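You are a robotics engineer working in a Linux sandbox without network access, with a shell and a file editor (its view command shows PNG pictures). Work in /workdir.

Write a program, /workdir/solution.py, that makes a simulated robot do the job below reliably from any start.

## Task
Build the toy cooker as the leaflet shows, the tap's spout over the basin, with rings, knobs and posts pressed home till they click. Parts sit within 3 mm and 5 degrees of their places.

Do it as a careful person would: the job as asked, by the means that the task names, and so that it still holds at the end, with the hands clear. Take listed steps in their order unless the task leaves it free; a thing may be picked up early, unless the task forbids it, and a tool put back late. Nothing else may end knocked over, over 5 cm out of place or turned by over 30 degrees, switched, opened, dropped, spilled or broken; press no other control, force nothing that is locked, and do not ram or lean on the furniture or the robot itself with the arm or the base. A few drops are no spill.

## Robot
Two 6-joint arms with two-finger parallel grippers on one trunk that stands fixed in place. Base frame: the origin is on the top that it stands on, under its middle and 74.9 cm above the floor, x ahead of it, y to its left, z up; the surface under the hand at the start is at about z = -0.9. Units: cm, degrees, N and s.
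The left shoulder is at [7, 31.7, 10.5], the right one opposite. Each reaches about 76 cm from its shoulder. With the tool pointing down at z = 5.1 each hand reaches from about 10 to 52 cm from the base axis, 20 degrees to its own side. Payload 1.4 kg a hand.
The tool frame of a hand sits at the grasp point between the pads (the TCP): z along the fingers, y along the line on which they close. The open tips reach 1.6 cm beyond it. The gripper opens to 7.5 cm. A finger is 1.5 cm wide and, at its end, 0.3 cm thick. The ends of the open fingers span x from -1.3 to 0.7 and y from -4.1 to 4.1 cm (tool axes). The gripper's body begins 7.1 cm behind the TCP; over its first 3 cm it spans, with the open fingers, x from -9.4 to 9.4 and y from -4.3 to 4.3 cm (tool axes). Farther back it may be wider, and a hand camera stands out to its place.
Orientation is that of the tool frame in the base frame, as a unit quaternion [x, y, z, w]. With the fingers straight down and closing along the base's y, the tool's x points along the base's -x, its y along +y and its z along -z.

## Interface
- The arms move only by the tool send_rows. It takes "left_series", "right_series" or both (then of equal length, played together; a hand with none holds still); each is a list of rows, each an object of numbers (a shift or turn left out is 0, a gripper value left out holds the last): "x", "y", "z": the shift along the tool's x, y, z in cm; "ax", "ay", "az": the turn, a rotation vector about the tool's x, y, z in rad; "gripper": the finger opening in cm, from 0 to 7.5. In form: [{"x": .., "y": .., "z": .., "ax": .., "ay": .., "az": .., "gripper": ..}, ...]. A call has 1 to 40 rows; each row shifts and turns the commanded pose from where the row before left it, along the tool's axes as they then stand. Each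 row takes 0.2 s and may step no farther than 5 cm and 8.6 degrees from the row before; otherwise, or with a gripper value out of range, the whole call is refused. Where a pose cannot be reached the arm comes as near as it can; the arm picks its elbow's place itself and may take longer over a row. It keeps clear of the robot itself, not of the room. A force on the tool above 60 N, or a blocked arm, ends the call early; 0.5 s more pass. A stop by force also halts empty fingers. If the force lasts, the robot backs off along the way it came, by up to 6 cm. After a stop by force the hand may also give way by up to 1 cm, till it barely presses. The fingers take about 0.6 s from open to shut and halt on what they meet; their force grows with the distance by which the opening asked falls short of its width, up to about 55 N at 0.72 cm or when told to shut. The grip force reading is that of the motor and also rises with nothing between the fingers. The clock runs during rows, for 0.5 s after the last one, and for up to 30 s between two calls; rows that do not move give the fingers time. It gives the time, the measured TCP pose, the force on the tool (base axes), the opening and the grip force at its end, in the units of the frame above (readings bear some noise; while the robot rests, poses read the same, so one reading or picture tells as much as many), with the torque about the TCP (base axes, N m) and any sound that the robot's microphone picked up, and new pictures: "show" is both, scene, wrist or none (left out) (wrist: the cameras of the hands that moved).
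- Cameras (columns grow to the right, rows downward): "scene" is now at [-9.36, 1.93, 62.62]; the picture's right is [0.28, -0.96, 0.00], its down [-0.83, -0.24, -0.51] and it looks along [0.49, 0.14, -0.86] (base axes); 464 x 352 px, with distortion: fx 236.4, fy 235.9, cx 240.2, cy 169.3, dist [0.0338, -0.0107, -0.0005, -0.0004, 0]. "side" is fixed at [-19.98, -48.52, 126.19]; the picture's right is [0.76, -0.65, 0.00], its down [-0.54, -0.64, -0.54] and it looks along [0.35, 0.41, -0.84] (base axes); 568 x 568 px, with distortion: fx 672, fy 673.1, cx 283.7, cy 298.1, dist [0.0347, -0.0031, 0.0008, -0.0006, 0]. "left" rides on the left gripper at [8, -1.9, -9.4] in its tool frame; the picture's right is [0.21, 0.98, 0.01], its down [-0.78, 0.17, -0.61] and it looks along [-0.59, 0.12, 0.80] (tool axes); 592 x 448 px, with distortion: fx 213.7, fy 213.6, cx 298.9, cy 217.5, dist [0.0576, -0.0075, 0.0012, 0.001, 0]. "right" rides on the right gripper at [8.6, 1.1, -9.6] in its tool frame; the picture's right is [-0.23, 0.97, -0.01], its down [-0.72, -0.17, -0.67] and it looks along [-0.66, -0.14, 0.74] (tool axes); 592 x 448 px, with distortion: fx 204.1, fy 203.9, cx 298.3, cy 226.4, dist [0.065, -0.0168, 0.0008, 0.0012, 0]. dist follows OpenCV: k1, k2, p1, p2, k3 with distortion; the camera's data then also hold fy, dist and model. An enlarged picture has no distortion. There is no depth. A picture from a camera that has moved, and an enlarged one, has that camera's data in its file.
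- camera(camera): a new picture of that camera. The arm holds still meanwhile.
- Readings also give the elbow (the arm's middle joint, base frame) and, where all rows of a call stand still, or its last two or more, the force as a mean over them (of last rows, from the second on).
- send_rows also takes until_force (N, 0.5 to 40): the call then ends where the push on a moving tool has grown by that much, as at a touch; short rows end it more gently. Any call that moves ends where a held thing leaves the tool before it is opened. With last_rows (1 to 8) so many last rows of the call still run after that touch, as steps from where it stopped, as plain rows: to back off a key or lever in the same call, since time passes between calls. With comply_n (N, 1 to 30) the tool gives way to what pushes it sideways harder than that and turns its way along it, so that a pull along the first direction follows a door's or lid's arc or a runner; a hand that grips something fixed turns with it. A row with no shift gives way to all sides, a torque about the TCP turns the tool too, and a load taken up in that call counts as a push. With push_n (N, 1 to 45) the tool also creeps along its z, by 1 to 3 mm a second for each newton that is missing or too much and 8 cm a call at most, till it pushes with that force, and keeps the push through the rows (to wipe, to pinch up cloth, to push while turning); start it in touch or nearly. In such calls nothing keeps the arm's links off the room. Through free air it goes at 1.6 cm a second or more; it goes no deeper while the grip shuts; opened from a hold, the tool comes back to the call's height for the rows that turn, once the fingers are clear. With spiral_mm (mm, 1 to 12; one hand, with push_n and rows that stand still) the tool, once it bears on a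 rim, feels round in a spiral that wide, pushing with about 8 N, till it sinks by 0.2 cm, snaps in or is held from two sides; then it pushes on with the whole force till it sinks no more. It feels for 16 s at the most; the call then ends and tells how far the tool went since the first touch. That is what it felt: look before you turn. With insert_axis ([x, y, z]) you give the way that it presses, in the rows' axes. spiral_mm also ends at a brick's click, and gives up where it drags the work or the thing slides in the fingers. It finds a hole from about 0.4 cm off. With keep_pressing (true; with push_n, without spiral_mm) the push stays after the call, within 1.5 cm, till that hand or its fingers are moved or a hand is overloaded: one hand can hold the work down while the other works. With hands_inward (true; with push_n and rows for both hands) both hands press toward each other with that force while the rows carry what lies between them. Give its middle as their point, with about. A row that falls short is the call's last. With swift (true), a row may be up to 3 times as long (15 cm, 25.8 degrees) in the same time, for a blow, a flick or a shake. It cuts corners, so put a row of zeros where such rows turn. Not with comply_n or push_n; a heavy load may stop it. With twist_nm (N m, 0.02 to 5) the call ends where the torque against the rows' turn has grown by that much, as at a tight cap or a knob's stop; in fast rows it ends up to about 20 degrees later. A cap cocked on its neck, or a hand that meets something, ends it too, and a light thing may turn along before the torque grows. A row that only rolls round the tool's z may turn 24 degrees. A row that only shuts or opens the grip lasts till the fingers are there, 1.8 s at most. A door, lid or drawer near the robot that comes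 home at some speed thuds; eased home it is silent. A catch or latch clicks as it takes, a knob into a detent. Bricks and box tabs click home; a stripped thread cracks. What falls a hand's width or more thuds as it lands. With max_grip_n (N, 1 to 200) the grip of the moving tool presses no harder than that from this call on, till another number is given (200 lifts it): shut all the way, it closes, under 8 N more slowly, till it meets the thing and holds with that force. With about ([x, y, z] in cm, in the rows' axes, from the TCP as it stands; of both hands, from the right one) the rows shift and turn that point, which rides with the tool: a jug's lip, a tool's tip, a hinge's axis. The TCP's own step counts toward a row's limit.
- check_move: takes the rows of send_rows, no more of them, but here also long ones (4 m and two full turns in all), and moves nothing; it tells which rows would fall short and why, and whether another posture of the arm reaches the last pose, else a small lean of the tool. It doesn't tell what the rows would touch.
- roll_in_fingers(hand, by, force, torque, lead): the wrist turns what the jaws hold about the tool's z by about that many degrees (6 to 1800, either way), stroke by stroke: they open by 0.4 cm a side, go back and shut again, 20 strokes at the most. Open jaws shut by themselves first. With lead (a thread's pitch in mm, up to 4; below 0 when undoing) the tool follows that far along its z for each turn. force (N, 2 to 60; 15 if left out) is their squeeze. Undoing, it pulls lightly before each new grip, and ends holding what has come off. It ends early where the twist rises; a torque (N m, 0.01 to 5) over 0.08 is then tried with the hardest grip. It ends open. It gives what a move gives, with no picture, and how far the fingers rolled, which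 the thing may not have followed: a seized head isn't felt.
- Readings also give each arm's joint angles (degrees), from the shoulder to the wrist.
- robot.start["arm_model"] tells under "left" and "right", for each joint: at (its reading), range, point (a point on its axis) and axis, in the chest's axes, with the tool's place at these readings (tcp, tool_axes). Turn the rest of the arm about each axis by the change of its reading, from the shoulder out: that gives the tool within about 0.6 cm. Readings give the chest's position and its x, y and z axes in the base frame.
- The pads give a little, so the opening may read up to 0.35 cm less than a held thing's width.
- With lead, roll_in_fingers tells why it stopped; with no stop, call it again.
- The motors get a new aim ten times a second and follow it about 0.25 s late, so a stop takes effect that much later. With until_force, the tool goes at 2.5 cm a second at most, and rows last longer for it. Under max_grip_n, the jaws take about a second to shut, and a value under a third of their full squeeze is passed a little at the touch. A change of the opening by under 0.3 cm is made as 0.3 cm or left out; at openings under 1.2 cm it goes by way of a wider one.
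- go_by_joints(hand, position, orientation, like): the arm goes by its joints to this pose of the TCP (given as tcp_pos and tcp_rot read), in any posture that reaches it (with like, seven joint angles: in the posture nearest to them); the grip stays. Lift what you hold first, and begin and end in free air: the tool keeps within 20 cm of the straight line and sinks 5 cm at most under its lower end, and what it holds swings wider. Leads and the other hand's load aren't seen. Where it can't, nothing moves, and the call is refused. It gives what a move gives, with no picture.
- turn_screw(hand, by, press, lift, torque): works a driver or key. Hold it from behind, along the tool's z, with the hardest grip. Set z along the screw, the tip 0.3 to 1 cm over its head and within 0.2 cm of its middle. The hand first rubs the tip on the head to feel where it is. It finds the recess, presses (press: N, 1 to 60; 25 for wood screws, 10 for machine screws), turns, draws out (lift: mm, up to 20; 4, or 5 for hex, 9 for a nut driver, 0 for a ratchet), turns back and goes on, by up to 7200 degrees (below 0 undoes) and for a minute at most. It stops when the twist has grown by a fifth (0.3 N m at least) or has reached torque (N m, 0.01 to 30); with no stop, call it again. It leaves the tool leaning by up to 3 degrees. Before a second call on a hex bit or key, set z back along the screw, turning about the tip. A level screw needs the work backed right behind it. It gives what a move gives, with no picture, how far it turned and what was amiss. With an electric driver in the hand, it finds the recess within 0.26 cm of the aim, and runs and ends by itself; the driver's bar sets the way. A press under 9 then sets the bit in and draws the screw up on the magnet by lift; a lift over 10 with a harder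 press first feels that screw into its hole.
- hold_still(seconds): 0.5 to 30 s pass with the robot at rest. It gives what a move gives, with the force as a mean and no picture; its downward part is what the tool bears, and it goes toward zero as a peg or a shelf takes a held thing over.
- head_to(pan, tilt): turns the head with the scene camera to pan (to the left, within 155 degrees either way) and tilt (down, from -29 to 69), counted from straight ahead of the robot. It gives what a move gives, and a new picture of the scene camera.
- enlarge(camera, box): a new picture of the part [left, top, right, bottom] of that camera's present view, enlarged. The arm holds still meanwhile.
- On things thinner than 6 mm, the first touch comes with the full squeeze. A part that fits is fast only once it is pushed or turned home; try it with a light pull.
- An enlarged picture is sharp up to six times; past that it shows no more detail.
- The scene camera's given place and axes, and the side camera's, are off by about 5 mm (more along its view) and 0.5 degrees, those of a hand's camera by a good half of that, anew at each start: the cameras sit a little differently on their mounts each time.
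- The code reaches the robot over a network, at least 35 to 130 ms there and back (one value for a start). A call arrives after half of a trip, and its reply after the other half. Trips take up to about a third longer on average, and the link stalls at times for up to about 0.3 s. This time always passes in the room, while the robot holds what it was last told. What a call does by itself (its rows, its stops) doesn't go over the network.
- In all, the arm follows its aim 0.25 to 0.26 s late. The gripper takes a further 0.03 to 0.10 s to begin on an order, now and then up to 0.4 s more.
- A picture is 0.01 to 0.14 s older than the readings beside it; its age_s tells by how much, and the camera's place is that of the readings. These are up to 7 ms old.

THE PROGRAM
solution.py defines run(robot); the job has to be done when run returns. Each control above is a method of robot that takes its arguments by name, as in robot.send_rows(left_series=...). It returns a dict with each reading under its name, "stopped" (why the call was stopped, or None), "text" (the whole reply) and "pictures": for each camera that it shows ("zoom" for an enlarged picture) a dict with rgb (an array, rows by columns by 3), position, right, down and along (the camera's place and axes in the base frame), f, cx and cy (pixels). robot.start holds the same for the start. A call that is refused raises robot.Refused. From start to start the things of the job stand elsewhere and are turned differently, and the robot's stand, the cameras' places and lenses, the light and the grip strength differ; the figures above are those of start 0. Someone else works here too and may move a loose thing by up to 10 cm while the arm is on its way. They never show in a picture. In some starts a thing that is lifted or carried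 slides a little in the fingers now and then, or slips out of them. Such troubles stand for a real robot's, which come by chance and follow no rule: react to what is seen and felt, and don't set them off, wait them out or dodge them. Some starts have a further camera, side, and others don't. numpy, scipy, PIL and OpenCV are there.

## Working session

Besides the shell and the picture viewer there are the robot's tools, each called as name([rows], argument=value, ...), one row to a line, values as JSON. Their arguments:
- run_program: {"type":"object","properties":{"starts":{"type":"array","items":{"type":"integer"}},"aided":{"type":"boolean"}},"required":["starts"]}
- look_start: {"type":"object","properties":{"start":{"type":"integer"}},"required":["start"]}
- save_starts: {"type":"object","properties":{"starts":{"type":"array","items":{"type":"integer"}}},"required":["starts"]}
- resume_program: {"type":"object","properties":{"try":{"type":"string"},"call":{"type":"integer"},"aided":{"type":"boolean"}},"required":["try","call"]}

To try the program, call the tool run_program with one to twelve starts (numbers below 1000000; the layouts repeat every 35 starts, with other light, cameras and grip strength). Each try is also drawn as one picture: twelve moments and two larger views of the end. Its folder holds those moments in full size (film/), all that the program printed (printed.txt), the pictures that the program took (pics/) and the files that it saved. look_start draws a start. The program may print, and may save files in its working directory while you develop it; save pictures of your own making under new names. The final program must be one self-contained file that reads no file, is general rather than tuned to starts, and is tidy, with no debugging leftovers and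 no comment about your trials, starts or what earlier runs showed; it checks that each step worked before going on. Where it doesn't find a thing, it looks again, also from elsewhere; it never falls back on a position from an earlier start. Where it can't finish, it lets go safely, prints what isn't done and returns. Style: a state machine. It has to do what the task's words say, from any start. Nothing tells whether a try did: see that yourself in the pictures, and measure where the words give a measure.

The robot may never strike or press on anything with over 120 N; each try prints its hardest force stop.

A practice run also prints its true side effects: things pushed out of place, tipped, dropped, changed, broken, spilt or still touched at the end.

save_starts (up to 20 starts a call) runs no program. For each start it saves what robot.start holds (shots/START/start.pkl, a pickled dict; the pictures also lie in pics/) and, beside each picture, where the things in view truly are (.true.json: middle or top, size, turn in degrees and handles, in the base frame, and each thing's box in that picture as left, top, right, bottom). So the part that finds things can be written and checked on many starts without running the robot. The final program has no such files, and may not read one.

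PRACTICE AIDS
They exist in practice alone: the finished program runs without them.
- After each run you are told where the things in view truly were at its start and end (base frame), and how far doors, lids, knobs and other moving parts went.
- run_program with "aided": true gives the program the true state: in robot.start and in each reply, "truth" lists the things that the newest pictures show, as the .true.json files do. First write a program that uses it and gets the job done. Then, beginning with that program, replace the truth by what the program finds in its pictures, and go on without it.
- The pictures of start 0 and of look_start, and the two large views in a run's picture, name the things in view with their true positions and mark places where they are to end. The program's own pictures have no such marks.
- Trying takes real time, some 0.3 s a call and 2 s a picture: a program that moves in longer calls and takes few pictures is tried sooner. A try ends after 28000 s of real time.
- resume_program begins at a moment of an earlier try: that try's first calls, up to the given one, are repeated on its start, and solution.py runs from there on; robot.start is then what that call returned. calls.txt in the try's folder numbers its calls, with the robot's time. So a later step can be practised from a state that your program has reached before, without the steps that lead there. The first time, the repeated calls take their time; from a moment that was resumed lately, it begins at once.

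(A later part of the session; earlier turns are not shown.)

View /workdir/runs/040_start275/film.png

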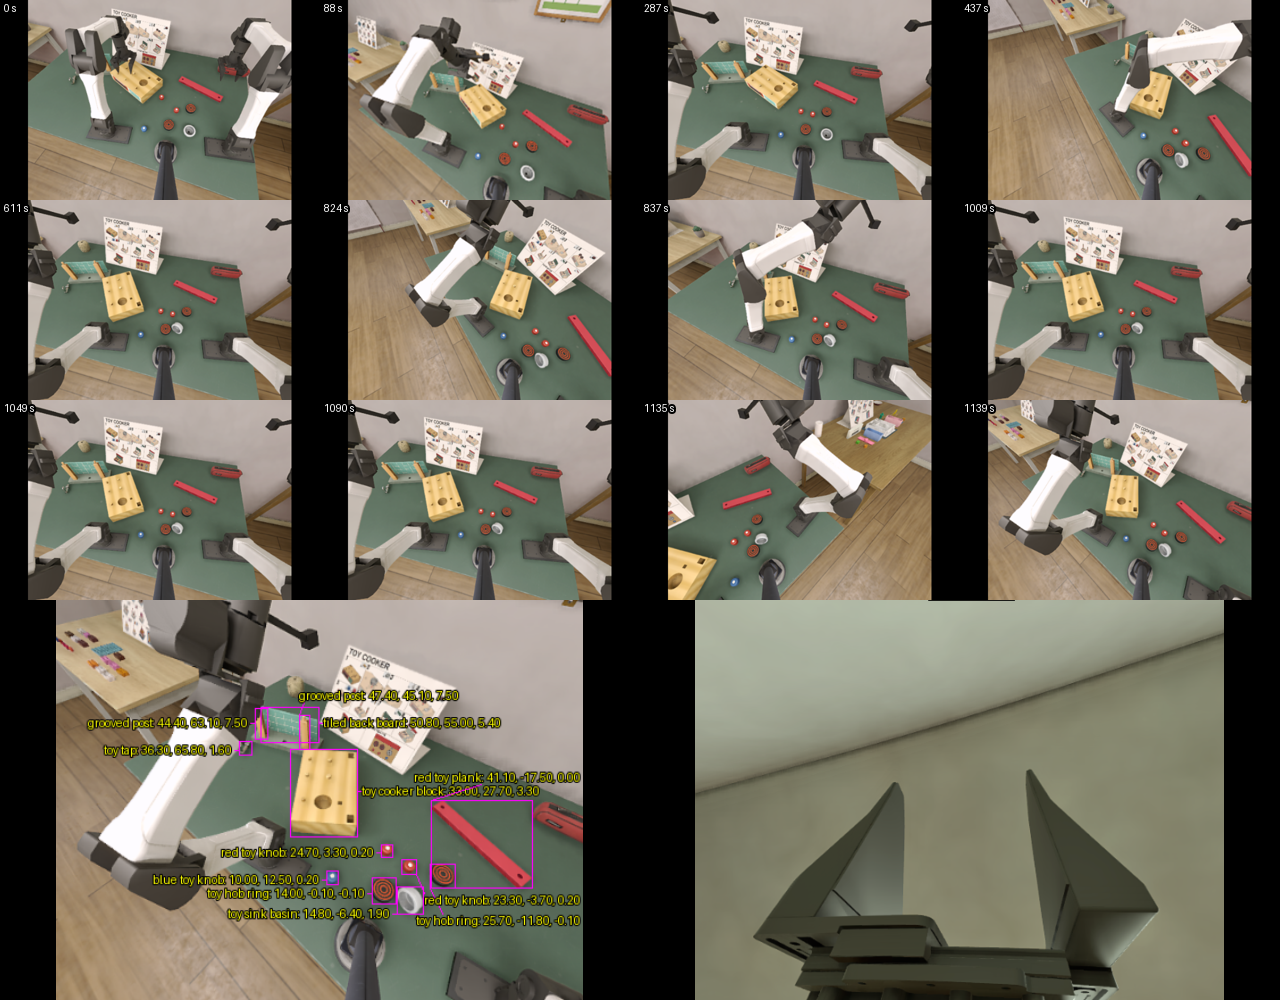

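```bash
cd /workdir; cp solution.py solution_040.py; sed -n 1,400p runs/040_start275/calls.txt | cut -c1-150 | awk 'NR>=150 && NR<=260'; ls runs/040_start275/pics | wc -l
```

```text
150 350.4 s enlarge
151 381.7 s send_rows
152 387.9 s send_rows
153 388.1 s enlarge
154 390.2 s send_rows
155 391.8 s send_rows
156 392.9 s send_rows
157 393.0 s enlarge
158 394.9 s send_rows
159 395.9 s send_rows
160 397.0 s send_rows
161 398.0 s send_rows
162 400.3 s send_rows
163 402.3 s send_rows
164 403.7 s send_rows
165 406.8 s send_rows
166 407.9 s send_rows
167 408.9 s send_rows
168 409.9 s send_rows
169 412.0 s send_rows
170 412.8 s go_by_joints
171 414.7 s send_rows
172 420.7 s send_rows
173 421.6 s go_by_joints
174 422.7 s head_to
175 423.0 s enlarge
176 423.2 s enlarge
177 423.5 s enlarge
178 425.3 s head_to
179 427.6 s head_to
180 427.7 s enlarge
181 429.9 s head_to
182 430.1 s enlarge
183 430.5 s enlarge
184 430.9 s enlarge
185 431.3 s enlarge
186 431.5 s enlarge
187 435.6 s send_rows
188 436.9 s head_to
189 437.1 s enlarge
190 438.7 s head_to
191 438.9 s enlarge
192 439.2 s enlarge
193 439.7 s enlarge
194 440.1 s enlarge
195 440.4 s enlarge
196 444.4 s send_rows
197 447.8 s send_rows
198 449.7 s head_to
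199 449.9 s enlarge
200 452.1 s head_to
201 452.2 s enlarge
202 452.6 s enlarge
203 453.1 s enlarge
204 453.4 s enlarge
205 453.8 s enlarge
206 457.5 s send_rows
207 464.4 s send_rows
208 464.5 s camera
209 464.7 s enlarge
210 464.9 s enlarge
211 465.3 s enlarge
212 465.6 s enlarge
213 472.2 s send_rows
214 472.3 s camera
215 472.6 s enlarge
216 472.9 s enlarge
217 473.2 s enlarge
218 473.3 s enlarge
219 476.1 s send_rows
220 476.3 s camera
221 476.5 s enlarge
222 476.9 s enlarge
223 477.4 s enlarge
224 477.6 s enlarge
225 480.5 s send_rows
226 480.6 s camera
227 480.9 s enlarge
228 481.1 s enlarge
229 481.5 s enlarge
230 481.7 s enlarge
231 489.1 s send_rows
232 489.2 s camera
233 489.5 s enlarge
234 489.8 s enlarge
235 490.3 s enlarge
236 490.6 s enlarge
237 495.4 s send_rows
238 495.6 s camera
239 495.8 s enlarge
240 496.3 s enlarge
241 496.8 s enlarge
242 497.2 s enlarge
243 499.4 s send_rows
244 505.7 s send_rows
245 506.6 s go_by_joints
246 512.6 s send_rows
247 512.8 s camera
248 513.0 s enlarge
249 513.5 s enlarge
250 513.8 s enlarge
251 514.2 s enlarge
252 516.5 s send_rows
253 522.6 s send_rows
254 523.4 s go_by_joints
255 529.1 s send_rows
256 529.2 s camera
257 529.5 s enlarge
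258 530.0 s enlarge
259 530.4 s enlarge
260 530.8 s enlarge
794
```

```bash
cd /workdir && wc -l src/*.py && cat src/z_job.py
```

```text
   207 src/a_base.py
   333 src/b_parts.py
   326 src/c_vision.py
   345 src/d_arm.py
   526 src/e_plan.py
   324 src/f_survey.py
   318 src/g_hands.py
   320 src/z_job.py
  2699 total


# ---------------------------------------------------------------- the job

State = Enum("State", "PARK ORIENT CALIBRATE SURVEY EXPLORE REVIEW ARRANGE CHOOSE NUDGE TAKE PLACE CHECK PRESS "
                      "RECOVER GIVE_UP DONE")


class Job:
    """The state machine: each state is a method that does its work and returns the next state."""
    PATIENCE = 8                                        # troubles in one step before the job is given up

    def __init__(self, robot):
        self.robot, self.room = robot, Room()
        self.room.arms = [Arm(robot, self.room, side) for side in ARM_BASES]
        self.head = Head(robot, self.room)
        self.finder, self.planner = Finder(self.room), Planner(self.room)
        self.handling = Handling(self.room, self.head, self.planner)
        self.kinds, self.views, self.troubles, self.searches = {}, [], 0, 0
        self.done = {}                                  # the part that each finished step has put in
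        self.stand, self.slides = None, 0               # where the block is to be slid, and how often it has been
        self.step, self.thing, self.move, self.on_block, self.presses = None, None, None, None, 0
        self.state = State.PARK

    @property
    def steps(self):
        return [step for step in STEPS if step not in self.done]

    def run(self):
        while self.state is not State.DONE:
            snapshot(self)  #D
            try:
                self.state = getattr(self, self.state.name.lower())()
            except (Trouble, self.robot.Refused) as trouble:
                note("TROUBLE", trouble)  #D
                print(f"{self.state.name.lower()}: {str(trouble)[:100]}")
                self.troubles += 1
                if self.state in (State.TAKE, State.PLACE, State.CHECK):
                    self.thing.shunned[self.move.arm, self.move.grasp] += 1
                self.state = State.RECOVER if self.troubles < self.PATIENCE else State.GIVE_UP

    def stow(self, but=None):
        """Folds the empty arms out of the way; one that holds a part waits over where it took it."""
        for arm in self.room.arms:
            if arm is not but and not arm.stowed:
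                if arm.load:
                    arm.hover(shift(z=4) @ arm.load.origin.pose @ inverse(arm.grip))
                else:
                    arm.rise(3)
                    arm.travel(STOWED)
                    arm.resync()

    def look_behind_arms(self):
        """Has the head look for what is missing where the folded arms hide the table."""
        for arm in self.room.arms:
            q = REACHING_ACROSS[arm.side]
            if self.room.missing and not arm.load and self.room.clearance(arm, q[None], arm.opening) > 5:
                arm.travel(q, 5)
                self.finder.refuted = {}
                self.finder.find_missing(self.head.look_round([-q[0] / DEG]), self.head)
                arm.travel(STOWED, 5)

    # -- getting to know the place

    def park(self):
        """Lifts both hands clear of whatever they start next to, and folds the arms out of the head's view."""
        for arm in self.room.arms:
            arm.rise(12)
            for q in np.r_[arm.aim[0], STOWED[1:3], arm.aim[3:]], STOWED:
                arm.swing(np.linspace(arm.aim, q, 60))
            arm.resync()
        return State.ORIENT

    def orient(self):
        """Finds the table and the large things, well enough to move about."""
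        room, finder = self.room, self.finder
        self.stow()
        views = self.head.look_round()
        finder.map_table(views)
        room.things = []
        for make in (make_block, make_leaflet):
            finder.find_sized(make, views, self.head)
        room.missing = [filled_rest(make_kinds(room.block.kind.scale))]
        finder.find_missing(views, self.head)
        self.look_behind_arms()
        finder.map_clutter(views)
        return State.CALIBRATE

    def calibrate(self):
        """Looks at the block from many sides to learn how far the readings are off, and how large the toy is."""
        room, block = self.room, self.room.block
        calibration = Calibration(room, self.head, block)
        calibration.check(0, 0)
        for arm in room.arms:
            for q in calibration.postures(arm, self.planner, 10):
                arm.travel(q, 5)
                seen = len(calibration.sightings[arm])
                picture = arm.look() if seen < 2 else arm.zoom(block.corners, 2.5)
                if not calibration.add(arm, picture, 0.4 + 1.6 / (seen + 1), 0.8 + 2.7 / (seen + 1)):
                    arm.travel(STOWED, 5)
                    calibration.check(0, 0)
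            arm.travel(STOWED, 5)
            if len(calibration.sightings[arm]) < 7:
                raise Trouble(f"the {arm.side} hand's camera has not seen the block often enough")
        for pan, tilt in (40, 10), (-40, 10), (0, -15):
            calibration.check(pan, tilt)
        calibration.weed_out()
        for arm in room.arms: note(arm.side, arm.offsets / DEG, arm.mount_error[:3], untwist(inverse(arm.given_base) @ arm.base) / np.repeat((1, DEG), 3), arm.backlash / DEG)  #D
        note("chi", (calibration.misses(calibration.values)[len(calibration.values):].reshape(-1, 6) ** 2).sum(1).round(0), "L", block.kind.scale * 27, room.table)  #D
        self.kinds = make_kinds(block.kind.scale)
        rest = filled_rest(self.kinds)
        rest[0].haunts = [(shift(z=room.table - old.pose[2, 3]) @ old.pose, "table") for old in room.named("rest")]
        room.missing = [rest] + [[Thing(self.kinds[name])] for name, _ in STEPS if name not in ("post", "board")]
        room.things, self.finder.refuted = [block], {}
        return State.SURVEY

    def survey(self):
        """Checks that everything still is where it was, and looks for what is missing."""
        room, finder = self.room, self.finder
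        self.stow()
        self.views = self.head.look_round([5])
        for thing in room.at("table"):
            if thing.kind.name in self.kinds and not finder.confirm(room.group(thing), self.views[0], self.head):
                room.lose(room.group(thing))
        if room.missing:
            self.views += self.head.look_round([50, -50])
            if not room.named("leaflet"):
                finder.map_table(self.views)
                finder.find_sized(make_leaflet, self.views, self.head)
            finder.find_missing(self.views, self.head)
            finder.map_clutter(self.views)
        if not room.missing:
            self.searches = 0
        wanted = ["block"] + [name for name, _ in self.steps[:1]]
        urgent = any(thing.kind.name in wanted for group in room.missing for thing in group)
        return State.EXPLORE if room.missing and self.searches < (3 if urgent else 1) else State.REVIEW

    def explore(self):
        """Looks for what is still missing with the hands' cameras, first where the head cannot see."""
        room, finder, lookouts = self.room, self.finder, []
        self.searches += 1
        self.look_behind_arms()
        cells = finder.cells(3.5) + (0, 0, 0.5)
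        unseen = np.where(room.concealed(cells, self.views[0].pose[None, :3, 3])
                          | self.views[0].behind_robot(carry(inverse(self.views[0].pose), cells)), 1, 0.05)
        for pose, _ in (haunt for group in room.missing for haunt in group[0].haunts[:1]):
            unseen[length(cells - pose[:3, 3]) < 12] *= 4
        for arm in room.arms:
            if room.missing and not arm.load:
                postures, _, seen = self.planner.lookouts(arm, cells, 42, 1500)
                lookouts += [(arm, q, row) for q, row in zip(postures, seen)]
        for _ in range(12):
            if room.missing and lookouts:
                arm, q, seen = max(lookouts, key=lambda lookout: unseen @ lookout[2])
                unseen[seen] *= 0.03
                self.stow(but=arm)
                arm.travel(q, 5)
                finder.find_missing([arm.look()], arm)
        self.stow()
        finder.map_clutter(self.views)
        finder.refuted = {}
        return State.REVIEW

    def review(self):
        """Looks whether the parts that no click holds are still in place; a doubtful one is checked from close by."""
        room, steps = self.room, {part: step for step, part in self.done.items() if not part.clicked}
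        if not steps or room.at("socket", "hand"):
            return State.ARRANGE
        picture = self.head.zoom(np.vstack([thing.corners for thing in room.group(room.block)]), 1)
        for part, showing in self.finder.showing(list(steps)[::-1], picture).items():
            note("  review", part.kind.name, "%.2f %.2f" % (showing, part.showing))  #D
            if showing < 0.62 * part.showing:
                arm = min(room.arms, key=lambda arm: abs(length(arm.base[:3, 3] - part.middle) - 40))
                self.handling.bring_camera(arm, part.corners + (0, 0, 2.5))
                self.step, self.thing, self.move, self.presses = steps[part], part, Move(arm, 0, None, None), 0
                self.on_block = part.on_block
                del self.done[self.step]
                return State.CHECK
            part.showing = max(showing, part.showing)
        return State.ARRANGE

    def arrange(self):
        """Slides the bare block to where the arms can build on it, once the small parts are out of its way."""
        room, block = self.room, self.room.block
        if room.at("home", "socket", "hand") or self.slides >= 3:
            return State.CHOOSE
        if self.stand is None:
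            self.stand = self.planner.better_stand(block, self.steps)
        if self.stand is None:
            return State.CHOOSE
        cost, arm, grasp, aside = self.planner.drag(block, self.stand)
        note("STAND", (self.stand - block.pose)[:2, 3], "%.0f" % np.degrees(heading(inverse(block.pose) @ self.stand)), cost, grasp, [t.kind.name for t in aside])  #D
        if aside:
            self.thing = aside[0]
            way = [Thing(block.kind, pose) for pose in blend(block.pose, self.stand, np.linspace(0, 1, 5))]
            cost, self.move = self.planner.way_aside(self.thing, way)
            if np.isfinite(cost):
                return State.TAKE
        stand, self.stand, self.slides = self.stand, None, self.slides + 1
        if np.isfinite(cost):
            self.stow(but=arm)
            self.handling.slide_block(arm, grasp, stand)
        return State.SURVEY

    # -- one step of the leaflet

    def choose(self):
        """Picks the part, the arm and the grasp for the next step."""
        if not self.steps:
            self.stow()
            silent = [part.kind.name for part in self.done.values() if part.kind.clicks and not part.clicked]
            print("All is in place, but not clicked home: " + ", ".join(silent) if silent else "The cooker is built.")
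            return State.DONE
        room, self.step, name = self.room, self.steps[0], self.steps[0][0]
        loose, goals = self.planner.open_step(self.steps)
        for thing in room.at("hand"):
            move = thing in loose and self.planner.route(thing, goals[0])[1]
            if not move or self.troubles % (2 if thing.origin.place == "table" else 4) == 0:
                move = self.planner.way_aside(thing, [])[1]
            self.move = move or self.move._replace(target=thing.origin)
            self.on_block = inverse(room.block.pose) @ self.move.target.pose
            return State.PLACE
        if not loose:
            raise Trouble(f"the {name} is not to be found")
        started = [thing for thing in loose if thing.place == "socket"]
        self.thing, (cost, self.move) = allot(started or loose, goals, self.planner.route)
        for tap in room.named("tap"):
            if name == "basin" and tap in room.group(room.block) and gap(tap.pose, room.block.pose)[1] < 45 * DEG:
                self.done.pop(TAP_STEP, None)           # its spout is in the basin's way
                self.thing, tap.place = tap, "socket"
                cost, self.move = self.planner.way_aside(tap, [])
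        if not self.move:
            return State.NUDGE
        note("CHOSE", name, "%.1f" % cost, self.move.arm.side, self.move.grasp, self.move.target.place, "tilt %.0f" % np.degrees(np.arccos(-self.thing.kind.grasps[self.move.grasp][2, 2])))  #D
        self.on_block = inverse(room.block.pose) @ self.move.target.pose
        return State.TAKE

    def nudge(self):
        """Pushes a part that no grasp will do for to another place; failing that, looks for it anew."""
        push = self.thing.place == "table" and self.planner.nudging(self.thing)
        if push:
            self.handling.nudge(self.thing, *push)
        elif self.thing.place == "table":
            self.room.lose([self.thing])
        raise Trouble(f"the {self.thing.kind.name} lay out of reach")

    def take(self):
        self.thing.takes += 1
        if self.thing.takes > 2 * self.PATIENCE:
            return State.GIVE_UP
        self.stow(but=self.move.arm)
        self.handling.take(self.thing, self.move)
        return State.PLACE

    def place(self):
        arm, spot = self.move.arm, self.move.target
        if spot.place in ("table", "rest"):
            self.handling.put_down(arm, spot.pose, spot.place)
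        else:
            self.handling.insert(arm, self.on_block)
        self.presses = 0
        return State.CHECK if spot.place == "home" else State.SURVEY

    def check(self):
        """Measures how the part sits, and decides whether it needs pressing or has to be put in anew."""
        thing = self.thing
        thing.place, thing.on_block, thing.showing = "socket", self.on_block, 0
        if thing.clicked:
            thing.place, self.done[self.step] = "home", thing
        aside, height, angle = self.handling.measure(self.move.arm, thing, self.on_block)
        note("SEATED", thing.kind.name, "%.2f %.2f %.1f" % (aside, height, angle / DEG), thing.clicked)  #D
        leeway = 0.14 * self.presses * (thing.kind.name == "board")         # its foot is hard to see from above
        leeway += 0.3 * (thing.kind.name == "tap" and len(self.done) > 1)   # it mirrors the parts put in after it
        seated = aside < 0.28 + leeway and height < 0.22 + leeway and angle < 4.5 * DEG
        if thing.clicked or (seated and (self.presses == 2 or not thing.kind.clicks)):
            thing.place, self.done[self.step], self.troubles = "home", thing, 0
            thing.pose = self.handling.seat_for(thing.kind, self.on_block)
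            return State.SURVEY
        if aside < 0.5 + leeway and angle < 20 * DEG and self.presses < 2:
            return State.PRESS
        raise Trouble(f"the {thing.kind.name} does not sit right")

    def press(self):
        """Presses a part with the fingertips; a post, whose top is slender, is first tried in a stronger grasp."""
        self.presses += 1
        move = self.thing.kind.name == "post" and self.presses == 1 and self.planner.gripping(self.thing)
        push = not move and self.planner.pressing(self.thing, self.move.arm)
        self.move = move or (self.move._replace(arm=push[0]) if push else self.move)
        self.stow(but=self.move.arm)
        if move:
            self.handling.press_in_grip(self.thing, move)
        elif push:
            self.handling.press(self.thing, *push)
        return State.CHECK

    # -- when something has gone wrong

    def recover(self):
        for arm in self.room.arms:
            if not arm.stowed:
                self.handling.withdraw(arm)
        self.finder.refuted = {}
        return State.SURVEY if self.kinds else State.ORIENT

    def give_up(self):
        try:
            for arm in self.room.arms:
                if arm.load:
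                    self.handling.withdraw(arm)
                if arm.load:
                    self.handling.put_down(arm, *arm.load.origin[:2])
            self.stow()
        except (Trouble, self.robot.Refused) as trouble:
            print(f"The hands could not be cleared: {trouble}")
        print("Not put in:", ", ".join(name for name, _ in self.steps))
        return State.DONE


def run(robot):
    Job(robot).run()
```

```bash
cd /workdir && cat src/b_parts.py
```

```text
# ---------------------------------------------------------------- the parts

CHAMFER, CLICK_FORCE = 0.15, 48                         # the hardest push for a click, in N
BLOCK = dict(long=27.0, wide=17.0, high=6.5, body=6.1, basin=2.44, tap=1.2, post_long=2.46, post_wide=1.86)
BASIN = dict(high=2.6, rim=2.8, inner=2.15, body=2.39, sunk=1.8, foot=0.28)
TAP = dict(tenon=1.14, sunk=1.6, collar=1.7, neck=0.72, column=0.66, high=4.8, arm=3.99, out=3.3, pipe=0.43,
           nozzle=2.62, bend=0.62)
RING = dict(high=1.5, radius=2.7, first=0.645, pitch=0.342, fillet=0.07)
KNOB = dict(high=2.0, radius=1.4, dot=0.5, fillet=0.46)
POST = dict(long=2.4, wide=1.8, shoulder=12.7, high=14.3, pin=0.5, groove=0.665, sunk=2.2)
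BOARD = dict(long=22.1, thick=0.6, high=10.4, bevel=0.07)
PLANK = dict(long=27.0, wide=4.0, high=1.6, hole=0.62)
REST = dict(long=25.0, wide=9.0, high=2.2, floor=0.6, post_x=8.5, post_y=-2.2, board_y=2.4, play=0.24)
LEAFLET = dict(long=42.0, deep=19.3, high=26.5)

# The leaflet's steps in their order: the kind of part, and its place from the middle of the block's top.
STEPS = (("basin", (7.0, -0.6, -BASIN["sunk"])),
         ("tap", (7.0, 4.0, 0)),
         ("ring", (-8.8, 0.3, 0)), ("ring", (-2.0, 0.3, 0)),
         ("red knob", (-8.8, -6.0, 0)), ("red knob", (-2.0, -6.0, 0)), ("blue knob", (7.0, -6.0, 0)),
         ("post", (-11.8, 6.9, -POST["sunk"])), ("post", (11.8, 6.9, -POST["sunk"])),
         ("board", (0, 6.9, 0)),
         ("plank", (0, 6.9, POST["shoulder"] - POST["sunk"])))
BASIN_STEP, TAP_STEP = STEPS[:2]


class Kind:
    """What all parts of one kind share: the outline that cameras see, the bulk, and the ways to hold them.

    The methods take the lengths of the nominal toy and store them multiplied by its scale.
    """

    def __init__(self, name, colour, scale, folds=1, entry=0.0, drop=0.0, clicks=False, squeeze=200):
        self.name, self.colour, self.scale, self.clicks = name, colour, scale, clicks
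        self.entry = entry * scale                      # how far the part goes in from the first touch
        self.drop = drop * scale                        # how far above its seat it may be let go
        self.headroom = 1.1                             # how far above the first touch it is free of everything
        self.squeeze = squeeze                          # the hardest grip that it gets, in N
        self.round = folds > 4
        self.contrast = 0.7 if name == "tap" else 1     # it mirrors the table, and so shows less of its outline
        self.twins = turn(Z, np.arange(folds) * 2 * np.pi / folds)
        self.marks, self.tubes, self.boxes, self.solids = [], [], [], []
        self.grasps, self.settles, self.widths, self.costs, self.lies = [], [], [], [], []
        self.skirt = np.zeros((0, 3))                   # points beside a large thing that do not have its colour

    def line(self, a, b, count):
        a, b = np.array(a) * self.scale, np.array(b) * self.scale
        self.marks += [(a + (b - a) * (i + 1) / (count + 1), unit(b - a)) for i in range(count)]

    def rectangle(self, x, y, z, long, wide, step):
        for k in (-0.5, 0.5):
            self.line((x - long / 2, y + k * wide, z), (x + long / 2, y + k * wide, z), int(long / step))
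            self.line((x + k * long, y - wide / 2, z), (x + k * long, y + wide / 2, z), int(wide / step))

    def circle(self, x, y, z, radius, count):
        for a in np.arange(count) * 2 * np.pi / count:
            c, s = np.cos(a), np.sin(a)
            self.marks.append((np.array([x + radius * c, y + radius * s, z]) * self.scale, np.array([-s, c, 0])))

    def tube(self, a, b, radius, count):
        self.tubes.append((np.array(a) * self.scale, np.array(b) * self.scale, radius * self.scale, count))

    def bulk(self, x, y, low, high, long, wide, sides=4):
        """An upright prism, with that many sides, that hides things and must not be run into."""
        middle, half = np.array([[x, y, (low + high) / 2], [long / 2, wide / 2, (high - low) / 2]]) * self.scale
        self.boxes.append((middle, half))
        self.solids.append(prism(middle, half, sides))

    def cuboid(self, low, high, long, wide, step):
        self.bulk(0, 0, low, high, long, wide)
        for z in (low, high):
            self.rectangle(0, 0, z, long, wide, step)
        for x, y in grid((-long / 2, long / 2), (-wide / 2, wide / 2)):
            self.line((x, y, low), (x, y, high), int((high - low) / step))

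    def cylinder(self, low, high, radius, count):
        self.bulk(0, 0, low, high, 2 * radius, 2 * radius, 12)
        self.tube((0, 0, low), (0, 0, high), radius, count)

    def grasp(self, point, swing, tilt, beyond, width, cost, lie=np.eye(4), skew=None):
        """A grasp from above whose fingertips reach that far beyond the point, tilted about the closing line.

        The hand may also come askew by that turn either way; the pads or the table then set the part square.
        """
        skews = [np.eye(4)] if skew is None else [np.eye(4), skew, inverse(skew)]
        self.settles += [len(self.grasps)] * len(skews)
        for askew, more in zip(skews, (0, 2.5, 2.5)):
            self.grasps.append(shift(*np.array(point) * self.scale) @ inverse(lie) @ turn(Z, swing * DEG) @ askew
                               @ turn(Y, -tilt * DEG) @ POINTING_DOWN @ shift(z=beyond - FINGER_TIP))
            self.widths.append(width * self.scale)
            self.costs.append(cost + more)

    def finish(self, *lies):
        """Takes the turns in which the part can lie on a table, the usual one first."""
        self.points, self.directions = (np.array(v) for v in zip(*self.marks))
        self.grasps, self.widths, self.costs = np.array(self.grasps), np.array(self.widths), np.array(self.costs)
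        self.corners = np.vstack([middle + half * CUBE for middle, half in self.boxes])
        self.middle = (self.corners.min(0) + self.corners.max(0)) / 2
        self.radius, self.lengthwise = length(self.corners - self.middle).max(), np.ptp(self.corners, axis=0).argmax()
        self.large = self.radius > 6
        for lie in lies:
            lowest = carry(lie, self.outline(self.middle + 99 * lie[0, :3])[0] - self.middle)[:, 2].min()
            self.lies.append(shift(z=-lowest) @ lie @ shift(*-self.middle))
        balls = []
        for middle, half in self.boxes:
            r = np.clip(half.min(), 0.6, 1.4)
            spans = [np.linspace(-h, h, int(np.ceil(h / r * 0.8)) + 1) for h in np.maximum(half - 0.8 * r, 0)]
            balls += [(*(middle + p), r) for p in grid(*spans)]
        self.balls = np.array(balls)
        low, high = self.corners.min(0), self.corners.max(0)
        cloud = low + (high - low) * (np.arange(1500)[:, None] * (0.8192, 0.6710, 0.5497) % 1)
        self.skin = cloud[hidden(cloud, cloud + 1e-3, self.solids, 0.08)][:60]      # points that lie within the part
        return self

    def stands(self, lies, step):
        """The ways in which the part can lie like this, that many degrees apart."""
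        return [turn(Z, yaw * DEG) @ lie for lie in lies
                for yaw in range(0, 360 // (len(self.twins) if abs(lie[2, 2]) > 0.9 else 1) - 5, step)]

    def outline(self, eye):
        """The points and directions of the edges, with the flanks of round bodies as seen from that point."""
        points, directions = [self.points], [self.directions]
        for a, b, radius, count in self.tubes:
            axis = unit(b - a)
            toward = eye - a - axis * ((eye - a) @ axis)
            near = radius / max(length(toward), radius)
            along = a + np.outer(np.arange(1, count + 1) / (count + 1), b - a) + radius * near * unit(toward)
            aside = radius * np.sqrt(1 - near ** 2) * np.cross(axis, unit(toward))
            points += [along + aside, along - aside]
            directions.append(np.tile(axis, (2 * count, 1)))
        return np.vstack(points), np.vstack(directions)

    def nearest_twin(self, pose, to):
        """Of the poses in which the part looks the same as in this one, the nearest to another."""
        if self.round:
            between = inverse(pose) @ to
            return pose @ turn(Z, np.arctan2(between[1, 0] - between[0, 1], between[0, 0] + between[1, 1]))
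        twins = pose @ self.twins
        return twins[gap(twins, to)[1].argmin()]


def prism(middle, half, sides=4):
    """The planes (normal and offset, negative inside) of an upright prism."""
    angles = np.arange(sides) * 2 * np.pi / sides
    normals = np.vstack([np.c_[np.cos(angles), np.sin(angles), 0 * angles], [[0, 0, 1], [0, 0, -1]]])
    reach = length(normals * half) * np.where(normals[:, 2] == 0, 1 if sides == 4 else np.cos(np.pi / sides), 1)
    return np.c_[normals, -reach - normals @ middle]


UPRIGHT, ON_ITS_SIDE, UPSIDE_DOWN = np.eye(4), turn(Y, np.pi / 2), turn(Y, np.pi)


def make_block(scale):
    d, kind = BLOCK, Kind("block", "wood", scale)
    kind.cuboid(-d["body"], 0, d["long"], d["wide"], 0.8)
    kind.circle(0, 0, -d["high"], 1, 4)                 # where its feet meet the table
    for name, (x, y, _) in STEPS:
        if name == "basin":
            kind.circle(x, y, 0, d["basin"], 32)
        elif name == "tap":
            kind.rectangle(x, y, 0, d["tap"], d["tap"], 0.29)
        elif name == "post":
            kind.rectangle(x, y, 0, d["post_long"], d["post_wide"], 0.35)
        elif name == "ring" or "knob" in name:
            radius, high = (0.7, 0.95) if name == "ring" else (0.5, 1.25)
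            kind.circle(x, y, high, radius - CHAMFER, 8)
            kind.tube((x, y, 0), (x, y, high - CHAMFER), radius, 3)
            kind.bulk(x, y, 0, high - CHAMFER, 2 * radius, 2 * radius, 8)
    x, y, _ = BASIN_STEP[1]
    for toward, wall, cost in ((0, d["long"] / 2 - x, 0), (-90, d["wide"] / 2 + y, 1.5)):
        width = wall - 0.8 * d["basin"]                 # one finger in the basin's hole, the other outside
        for swing, tilt in grid((toward + 90, toward - 90), (0, 12, 24, 36, -12)):
            tips = np.array([x, y, -1.5]) + carry(turn(Z, toward * DEG), np.array([[wall - width / 2, 0, 0]]))[0]
            tips += (0.022 * tilt - 0.6) * turn(Z, swing * DEG)[:3, 0]
            kind.grasp(tips, swing, tilt, 0, width, cost + (tilt / 25) ** 2)
    return kind.finish(UPRIGHT)


def add_round_grasps(kind, low, high, radius):
    for tilt in (0, 8, 16, 24, 32, 40, 46, -10, -20, -30, -36):
        tip = low + (0.3 + 0.7 * abs(np.sin(tilt * DEG))) / kind.scale
        kind.grasp((0, 0, tip), 0, tilt, 0, 2 * radius, (tilt / 25) ** 2)
    for tilt in (45, 90, 180, -35, -90, -125):                          # these roll it over, a quarter turn at a time
        kind.grasp((0, 0, high / 2), 0, tilt, 0.3, 2 * radius, 3, skew=turn(Y, 10 * DEG) if tilt % 90 else None)


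def make_basin(scale):
    d, kind = BASIN, Kind("basin", "metal", scale, 24, BASIN["sunk"], 0.4, squeeze=20)
    kind.cylinder(d["foot"], d["sunk"], d["body"], 4)
    kind.tube((0, 0, d["sunk"]), (0, 0, d["high"]), d["rim"], 3)
    kind.bulk(0, 0, d["sunk"], d["high"] - 0.05, 2 * d["rim"], 2 * d["rim"], 12)
    kind.circle(0, 0, 0, d["body"] - d["foot"], 12)
    for z, radius in ((d["foot"], d["body"]), (d["sunk"], d["rim"]), (d["high"] - 0.04, d["rim"] - 0.04),
                      (d["high"], d["inner"])):
        kind.circle(0, 0, z, radius, 36)
    add_round_grasps(kind, d["sunk"] - 0.3, d["high"], d["rim"])
    return kind.finish(UPRIGHT, UPSIDE_DOWN)


def make_ring(scale):
    d, kind = RING, Kind("ring", "striped", scale, 24, 0.95, clicks=True)
    kind.cylinder(0, d["high"] - d["fillet"], d["radius"], 3)
    kind.circle(0, 0, 0, d["radius"], 32)
    kind.circle(0, 0, d["high"] - d["fillet"], d["radius"] - d["fillet"], 32)
    for i in range(6):
        kind.circle(0, 0, d["high"], d["first"] + i * d["pitch"], 8 + 3 * i)
    add_round_grasps(kind, 0, d["high"], d["radius"])
    return kind.finish(UPRIGHT, UPSIDE_DOWN)


def make_knob(scale, colour):
    d, kind = KNOB, Kind(colour + " knob", colour, scale, 24, 1.25, clicks=True)
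    kind.cylinder(0, d["high"] - d["fillet"], d["radius"], 5)
    kind.bulk(0, 0, d["high"] - d["fillet"], d["high"], *[2 * (d["radius"] - d["fillet"])] * 2, 8)
    kind.circle(0, 0, 0, d["radius"], 28)
    kind.circle(0, 0, d["high"] - 0.3 * d["fillet"], d["radius"] - 0.3 * d["fillet"], 24)
    kind.circle(0, 0, d["high"], d["dot"], 16)
    add_round_grasps(kind, 0.1, d["high"], d["radius"])
    return kind.finish(UPRIGHT, ON_ITS_SIDE, UPSIDE_DOWN)


def make_tap(scale):
    """The origin lies under the collar, and the spout points along -y."""
    d, kind = TAP, Kind("tap", "metal", scale, 1, TAP["sunk"], 0.7, squeeze=35)
    kind.cuboid(CHAMFER - d["sunk"], 0, d["tenon"], d["tenon"], 0.2)
    kind.rectangle(0, 0, -d["sunk"], *[d["tenon"] - 2 * CHAMFER] * 2, 0.2)
    kind.cuboid(0, d["neck"], d["collar"], d["collar"], 0.35)
    kind.cylinder(d["neck"], d["high"], d["column"], 14)
    kind.circle(0, 0, d["high"], d["column"] - 0.05, 14)
    bend = [(0, d["bend"] * (1 - np.sin(a)) - d["out"], d["arm"] - d["bend"] * (1 - np.cos(a)))
            for a in np.arange(0, 91, 30) * DEG]
    pipe = [(0, -d["column"], d["arm"]), *bend, (0, -d["out"], d["nozzle"])]
    for a, b, count in zip(pipe, pipe[1:], (8, 1, 1, 1, 3)):
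        kind.tube(a, b, d["pipe"], count)
    kind.circle(0, -d["out"], d["nozzle"], d["pipe"], 8)
    kind.bulk(0, -d["out"] / 2, d["arm"] - 0.3, d["arm"] + 0.3, 0.55, d["out"] - 0.3)
    kind.bulk(0, -d["out"], d["nozzle"], d["arm"] - 0.3, 2 * d["pipe"], 2 * d["pipe"], 8)
    span, sides = d["column"] + d["out"] + d["pipe"], (turn(Y, 93 * DEG), turn(Y, -93 * DEG))
    for lie, flip in itertools.product(sides, (0, 180)):
        downhill = lie[2, 0] * (1 if flip else -1)

        def add(point, swing, tilt, width, cost, skew=None):
            beyond = (0.75 * scale - 0.25 - 0.7 * abs(np.sin(tilt * DEG))) / np.cos(tilt * DEG)
            kind.grasp(point, swing + flip, tilt, beyond, width, cost, lie, skew)

        for tilt in (0, 15, -15) + ((28, 36, 41, 45, 48, -28) if downhill < 0 else (-22, -27, -31, -33, -35, 30, 42)):
            z = 3.1 if tilt < -20 else 2.85 + 0.4 * np.sign(downhill) * ramp(tilt, 15, 45)
            add((0, d["column"] - span / 2, z), 0, tilt, span, 1.0)     # the pad's lowest corner meets the nozzle
        for tilt in (0, 20, 38, -20):
            add((0, 0, -0.7), 0, tilt, 0.6 * d["tenon"] + 0.4 * d["collar"], 2.0, turn(Z, 20 * DEG))
            add((0, 0, 1.8), 0, tilt, 2 * d["column"], 2.0, turn(Z, 20 * DEG))
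            add((0, 0.2 - d["out"], 3.55), 90, tilt, d["arm"] + d["pipe"] - d["nozzle"], 2.5, turn(Z, 20 * DEG))
    for swing, tilt in grid((90, -90), (0, 12, 24, 36, 46, 52, 58, 75, 93, 110, -12, -24, -36, -45, -60, -93, -110)):
        kind.grasp((0, 0, 3.2), swing, tilt, 0.8 if abs(tilt) < 50 else 0.3, 2 * d["column"], min((tilt / 30) ** 2, 3))
    for swing, tilt in grid((0, 180), (0, 8, 16, 26, -12)):
        kind.grasp((0, d["column"] - span / 2, 3.0), swing, tilt, 1.4, span, 0.8 + (tilt / 30) ** 2)
        kind.grasp((0, 0, 3.0), swing + 90, tilt, 1.4, 2 * d["column"], 0.5 + (tilt / 30) ** 2)
    return kind.finish(*sides, turn(X, 52 * DEG), turn(X, -93 * DEG))


def make_post(scale):
    d, kind = POST, Kind("post", "wood", scale, 2, POST["sunk"], clicks=True)
    kind.cuboid(CHAMFER, d["shoulder"], d["long"], d["wide"], 0.35)
    kind.rectangle(0, 0, 0, d["long"] - 2 * CHAMFER, d["wide"] - 2 * CHAMFER, 0.5)
    for x, y in grid((-d["long"] / 2, d["long"] / 2), (-d["groove"] / 2, d["groove"] / 2)):
        kind.line((x, y, d["sunk"]), (x, y, d["shoulder"]), 20)
        kind.line((x, y, d["sunk"]), (x, 0, d["sunk"]), 3)
    kind.cylinder(d["shoulder"], d["high"] - CHAMFER, d["pin"], 3)
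    kind.circle(0, 0, d["high"], d["pin"] - CHAMFER, 10)
    tilts = 0, 10, 18, 25, 32, 40, 48, 56, 66, 74, 82, 125, -20, -35, -45, -60, -90
    for swing, tilt, z in grid((0, 90), tilts, (11.3, 9.3, 7)):
        kind.grasp((0, 0, z), swing, tilt, 1.3 if abs(tilt) < 42 else 0.4, d["long"] if swing else d["wide"],
                   min((tilt / 35) ** 2, 5.5) + swing / 120 + (0.4 if z > 11 else 0))
    return kind.finish(turn(X, np.pi / 2), ON_ITS_SIDE, UPRIGHT)


def make_board(scale):
    d, kind = BOARD, Kind("board", "teal", scale, 2, POST["shoulder"] - POST["sunk"], 1.5)
    kind.headroom = (POST["high"] - POST["shoulder"]) * scale + 0.7      # it has to pass between the posts' pins
    kind.cuboid(0, d["high"] - d["bevel"] / 2, d["long"] - d["bevel"], d["thick"] - d["bevel"], 0.55)
    for x, tilt, deep in grid(np.arange(-4, 5) * 2.4, (20, 27, 34, 41, 48, 55, 62, -25, -35, -45), (1.0, 2.0, 3.0)):
        kind.grasp((x, 0, d["high"] - deep), 0, tilt, 1.2, d["thick"], (tilt / 45) ** 2 + (x / 6) ** 2 + 0.6 / deep,
                   skew=turn(X, 3.5 * DEG) if abs(x) < 5 and 30 < tilt < 50 else None)
    return kind.finish(turn(X, np.pi / 2))


def make_plank(scale):
    d, kind = PLANK, Kind("plank", "red", scale, 2, POST["high"] - POST["shoulder"])
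    kind.cuboid(0, d["high"], d["long"], d["wide"], 0.5)
    for name, (x, _, _) in STEPS:
        if name == "post":
            kind.circle(x, 0, d["high"], d["hole"], 14)
    for x, tilt in grid((-7, -3.5, 0, 3.5), (0, 10, 17, 24, 31, 38, 45, -15, -25, -34)):
        tip, cost = (0.3 + 0.7 * abs(np.sin(tilt * DEG))) / scale, (tilt / 30) ** 2 + (x / 4) ** 2
        kind.grasp((x, 0, tip), 0, tilt, 0, d["wide"], cost)
        kind.grasp((x, 0, tip + 0.4), 0, tilt, 0, d["wide"], cost + 1, skew=turn(X, 7 * DEG))
    return kind.finish(UPRIGHT)


def make_rest(scale):
    d, kind = REST, Kind("rest", "grey", scale)
    kind.cuboid(0, d["high"], d["long"], d["wide"], 0.7)
    kind.rectangle(0, d["post_y"], d["high"], 1.25, 1.25, 0.3)
    for x in -d["post_x"], d["post_x"]:
        kind.rectangle(x, d["post_y"], d["high"], POST["long"] + d["play"], POST["wide"] + d["play"], 0.33)
    return kind.finish(UPRIGHT)


def make_leaflet(scale):
    """A card folded to a roof whose ridge runs along x; the printed side faces -y."""
    d, kind = LEAFLET, Kind("leaflet", "grey", scale)
    for x, z in grid((-0.5, 0.5), (0, 1)):
        foot, ridge = (x * d["long"], -d["deep"] / 2, 0), (x * d["long"], 0, d["high"])
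        kind.line(foot, ridge, 12)
        kind.line((0, *(ridge if z else foot)[1:]), ridge if z else foot, 16)
    for low in np.arange(8) / 8:
        kind.bulk(0, 0, low * d["high"], (low + 1 / 8) * d["high"], d["long"], (1 - low) * d["deep"])
    kind.finish(UPRIGHT)
    face = scale * np.array([[d["long"], 0, 0], [0, d["deep"] / 2, d["high"]], [0, -d["deep"] / 2, 0]])
    kind.skin = grid(np.linspace(-0.46, 0.46, 10), (0.04, 0.15, 0.3, 0.5), [1]) @ face
    kind.skin = np.vstack([kind.skin, kind.skin * (0.8, 1, 0)])         # the card also hides the table under it
    kind.skirt = np.vstack([grid(np.linspace(-0.5, 0.5, 10), [-0.07], [1]),
                            grid((-0.55, 0.55), (0.03, 0.15, 0.3), [1])]) @ face
    kind.solids = []
    return kind


def make_kinds(scale):
    kinds = [make(scale) for make in (make_block, make_rest, make_basin, make_tap, make_ring, make_post,
                                      make_board, make_plank)]
    return {kind.name: kind for kind in kinds + [make_knob(scale, "red"), make_knob(scale, "blue")]}
```

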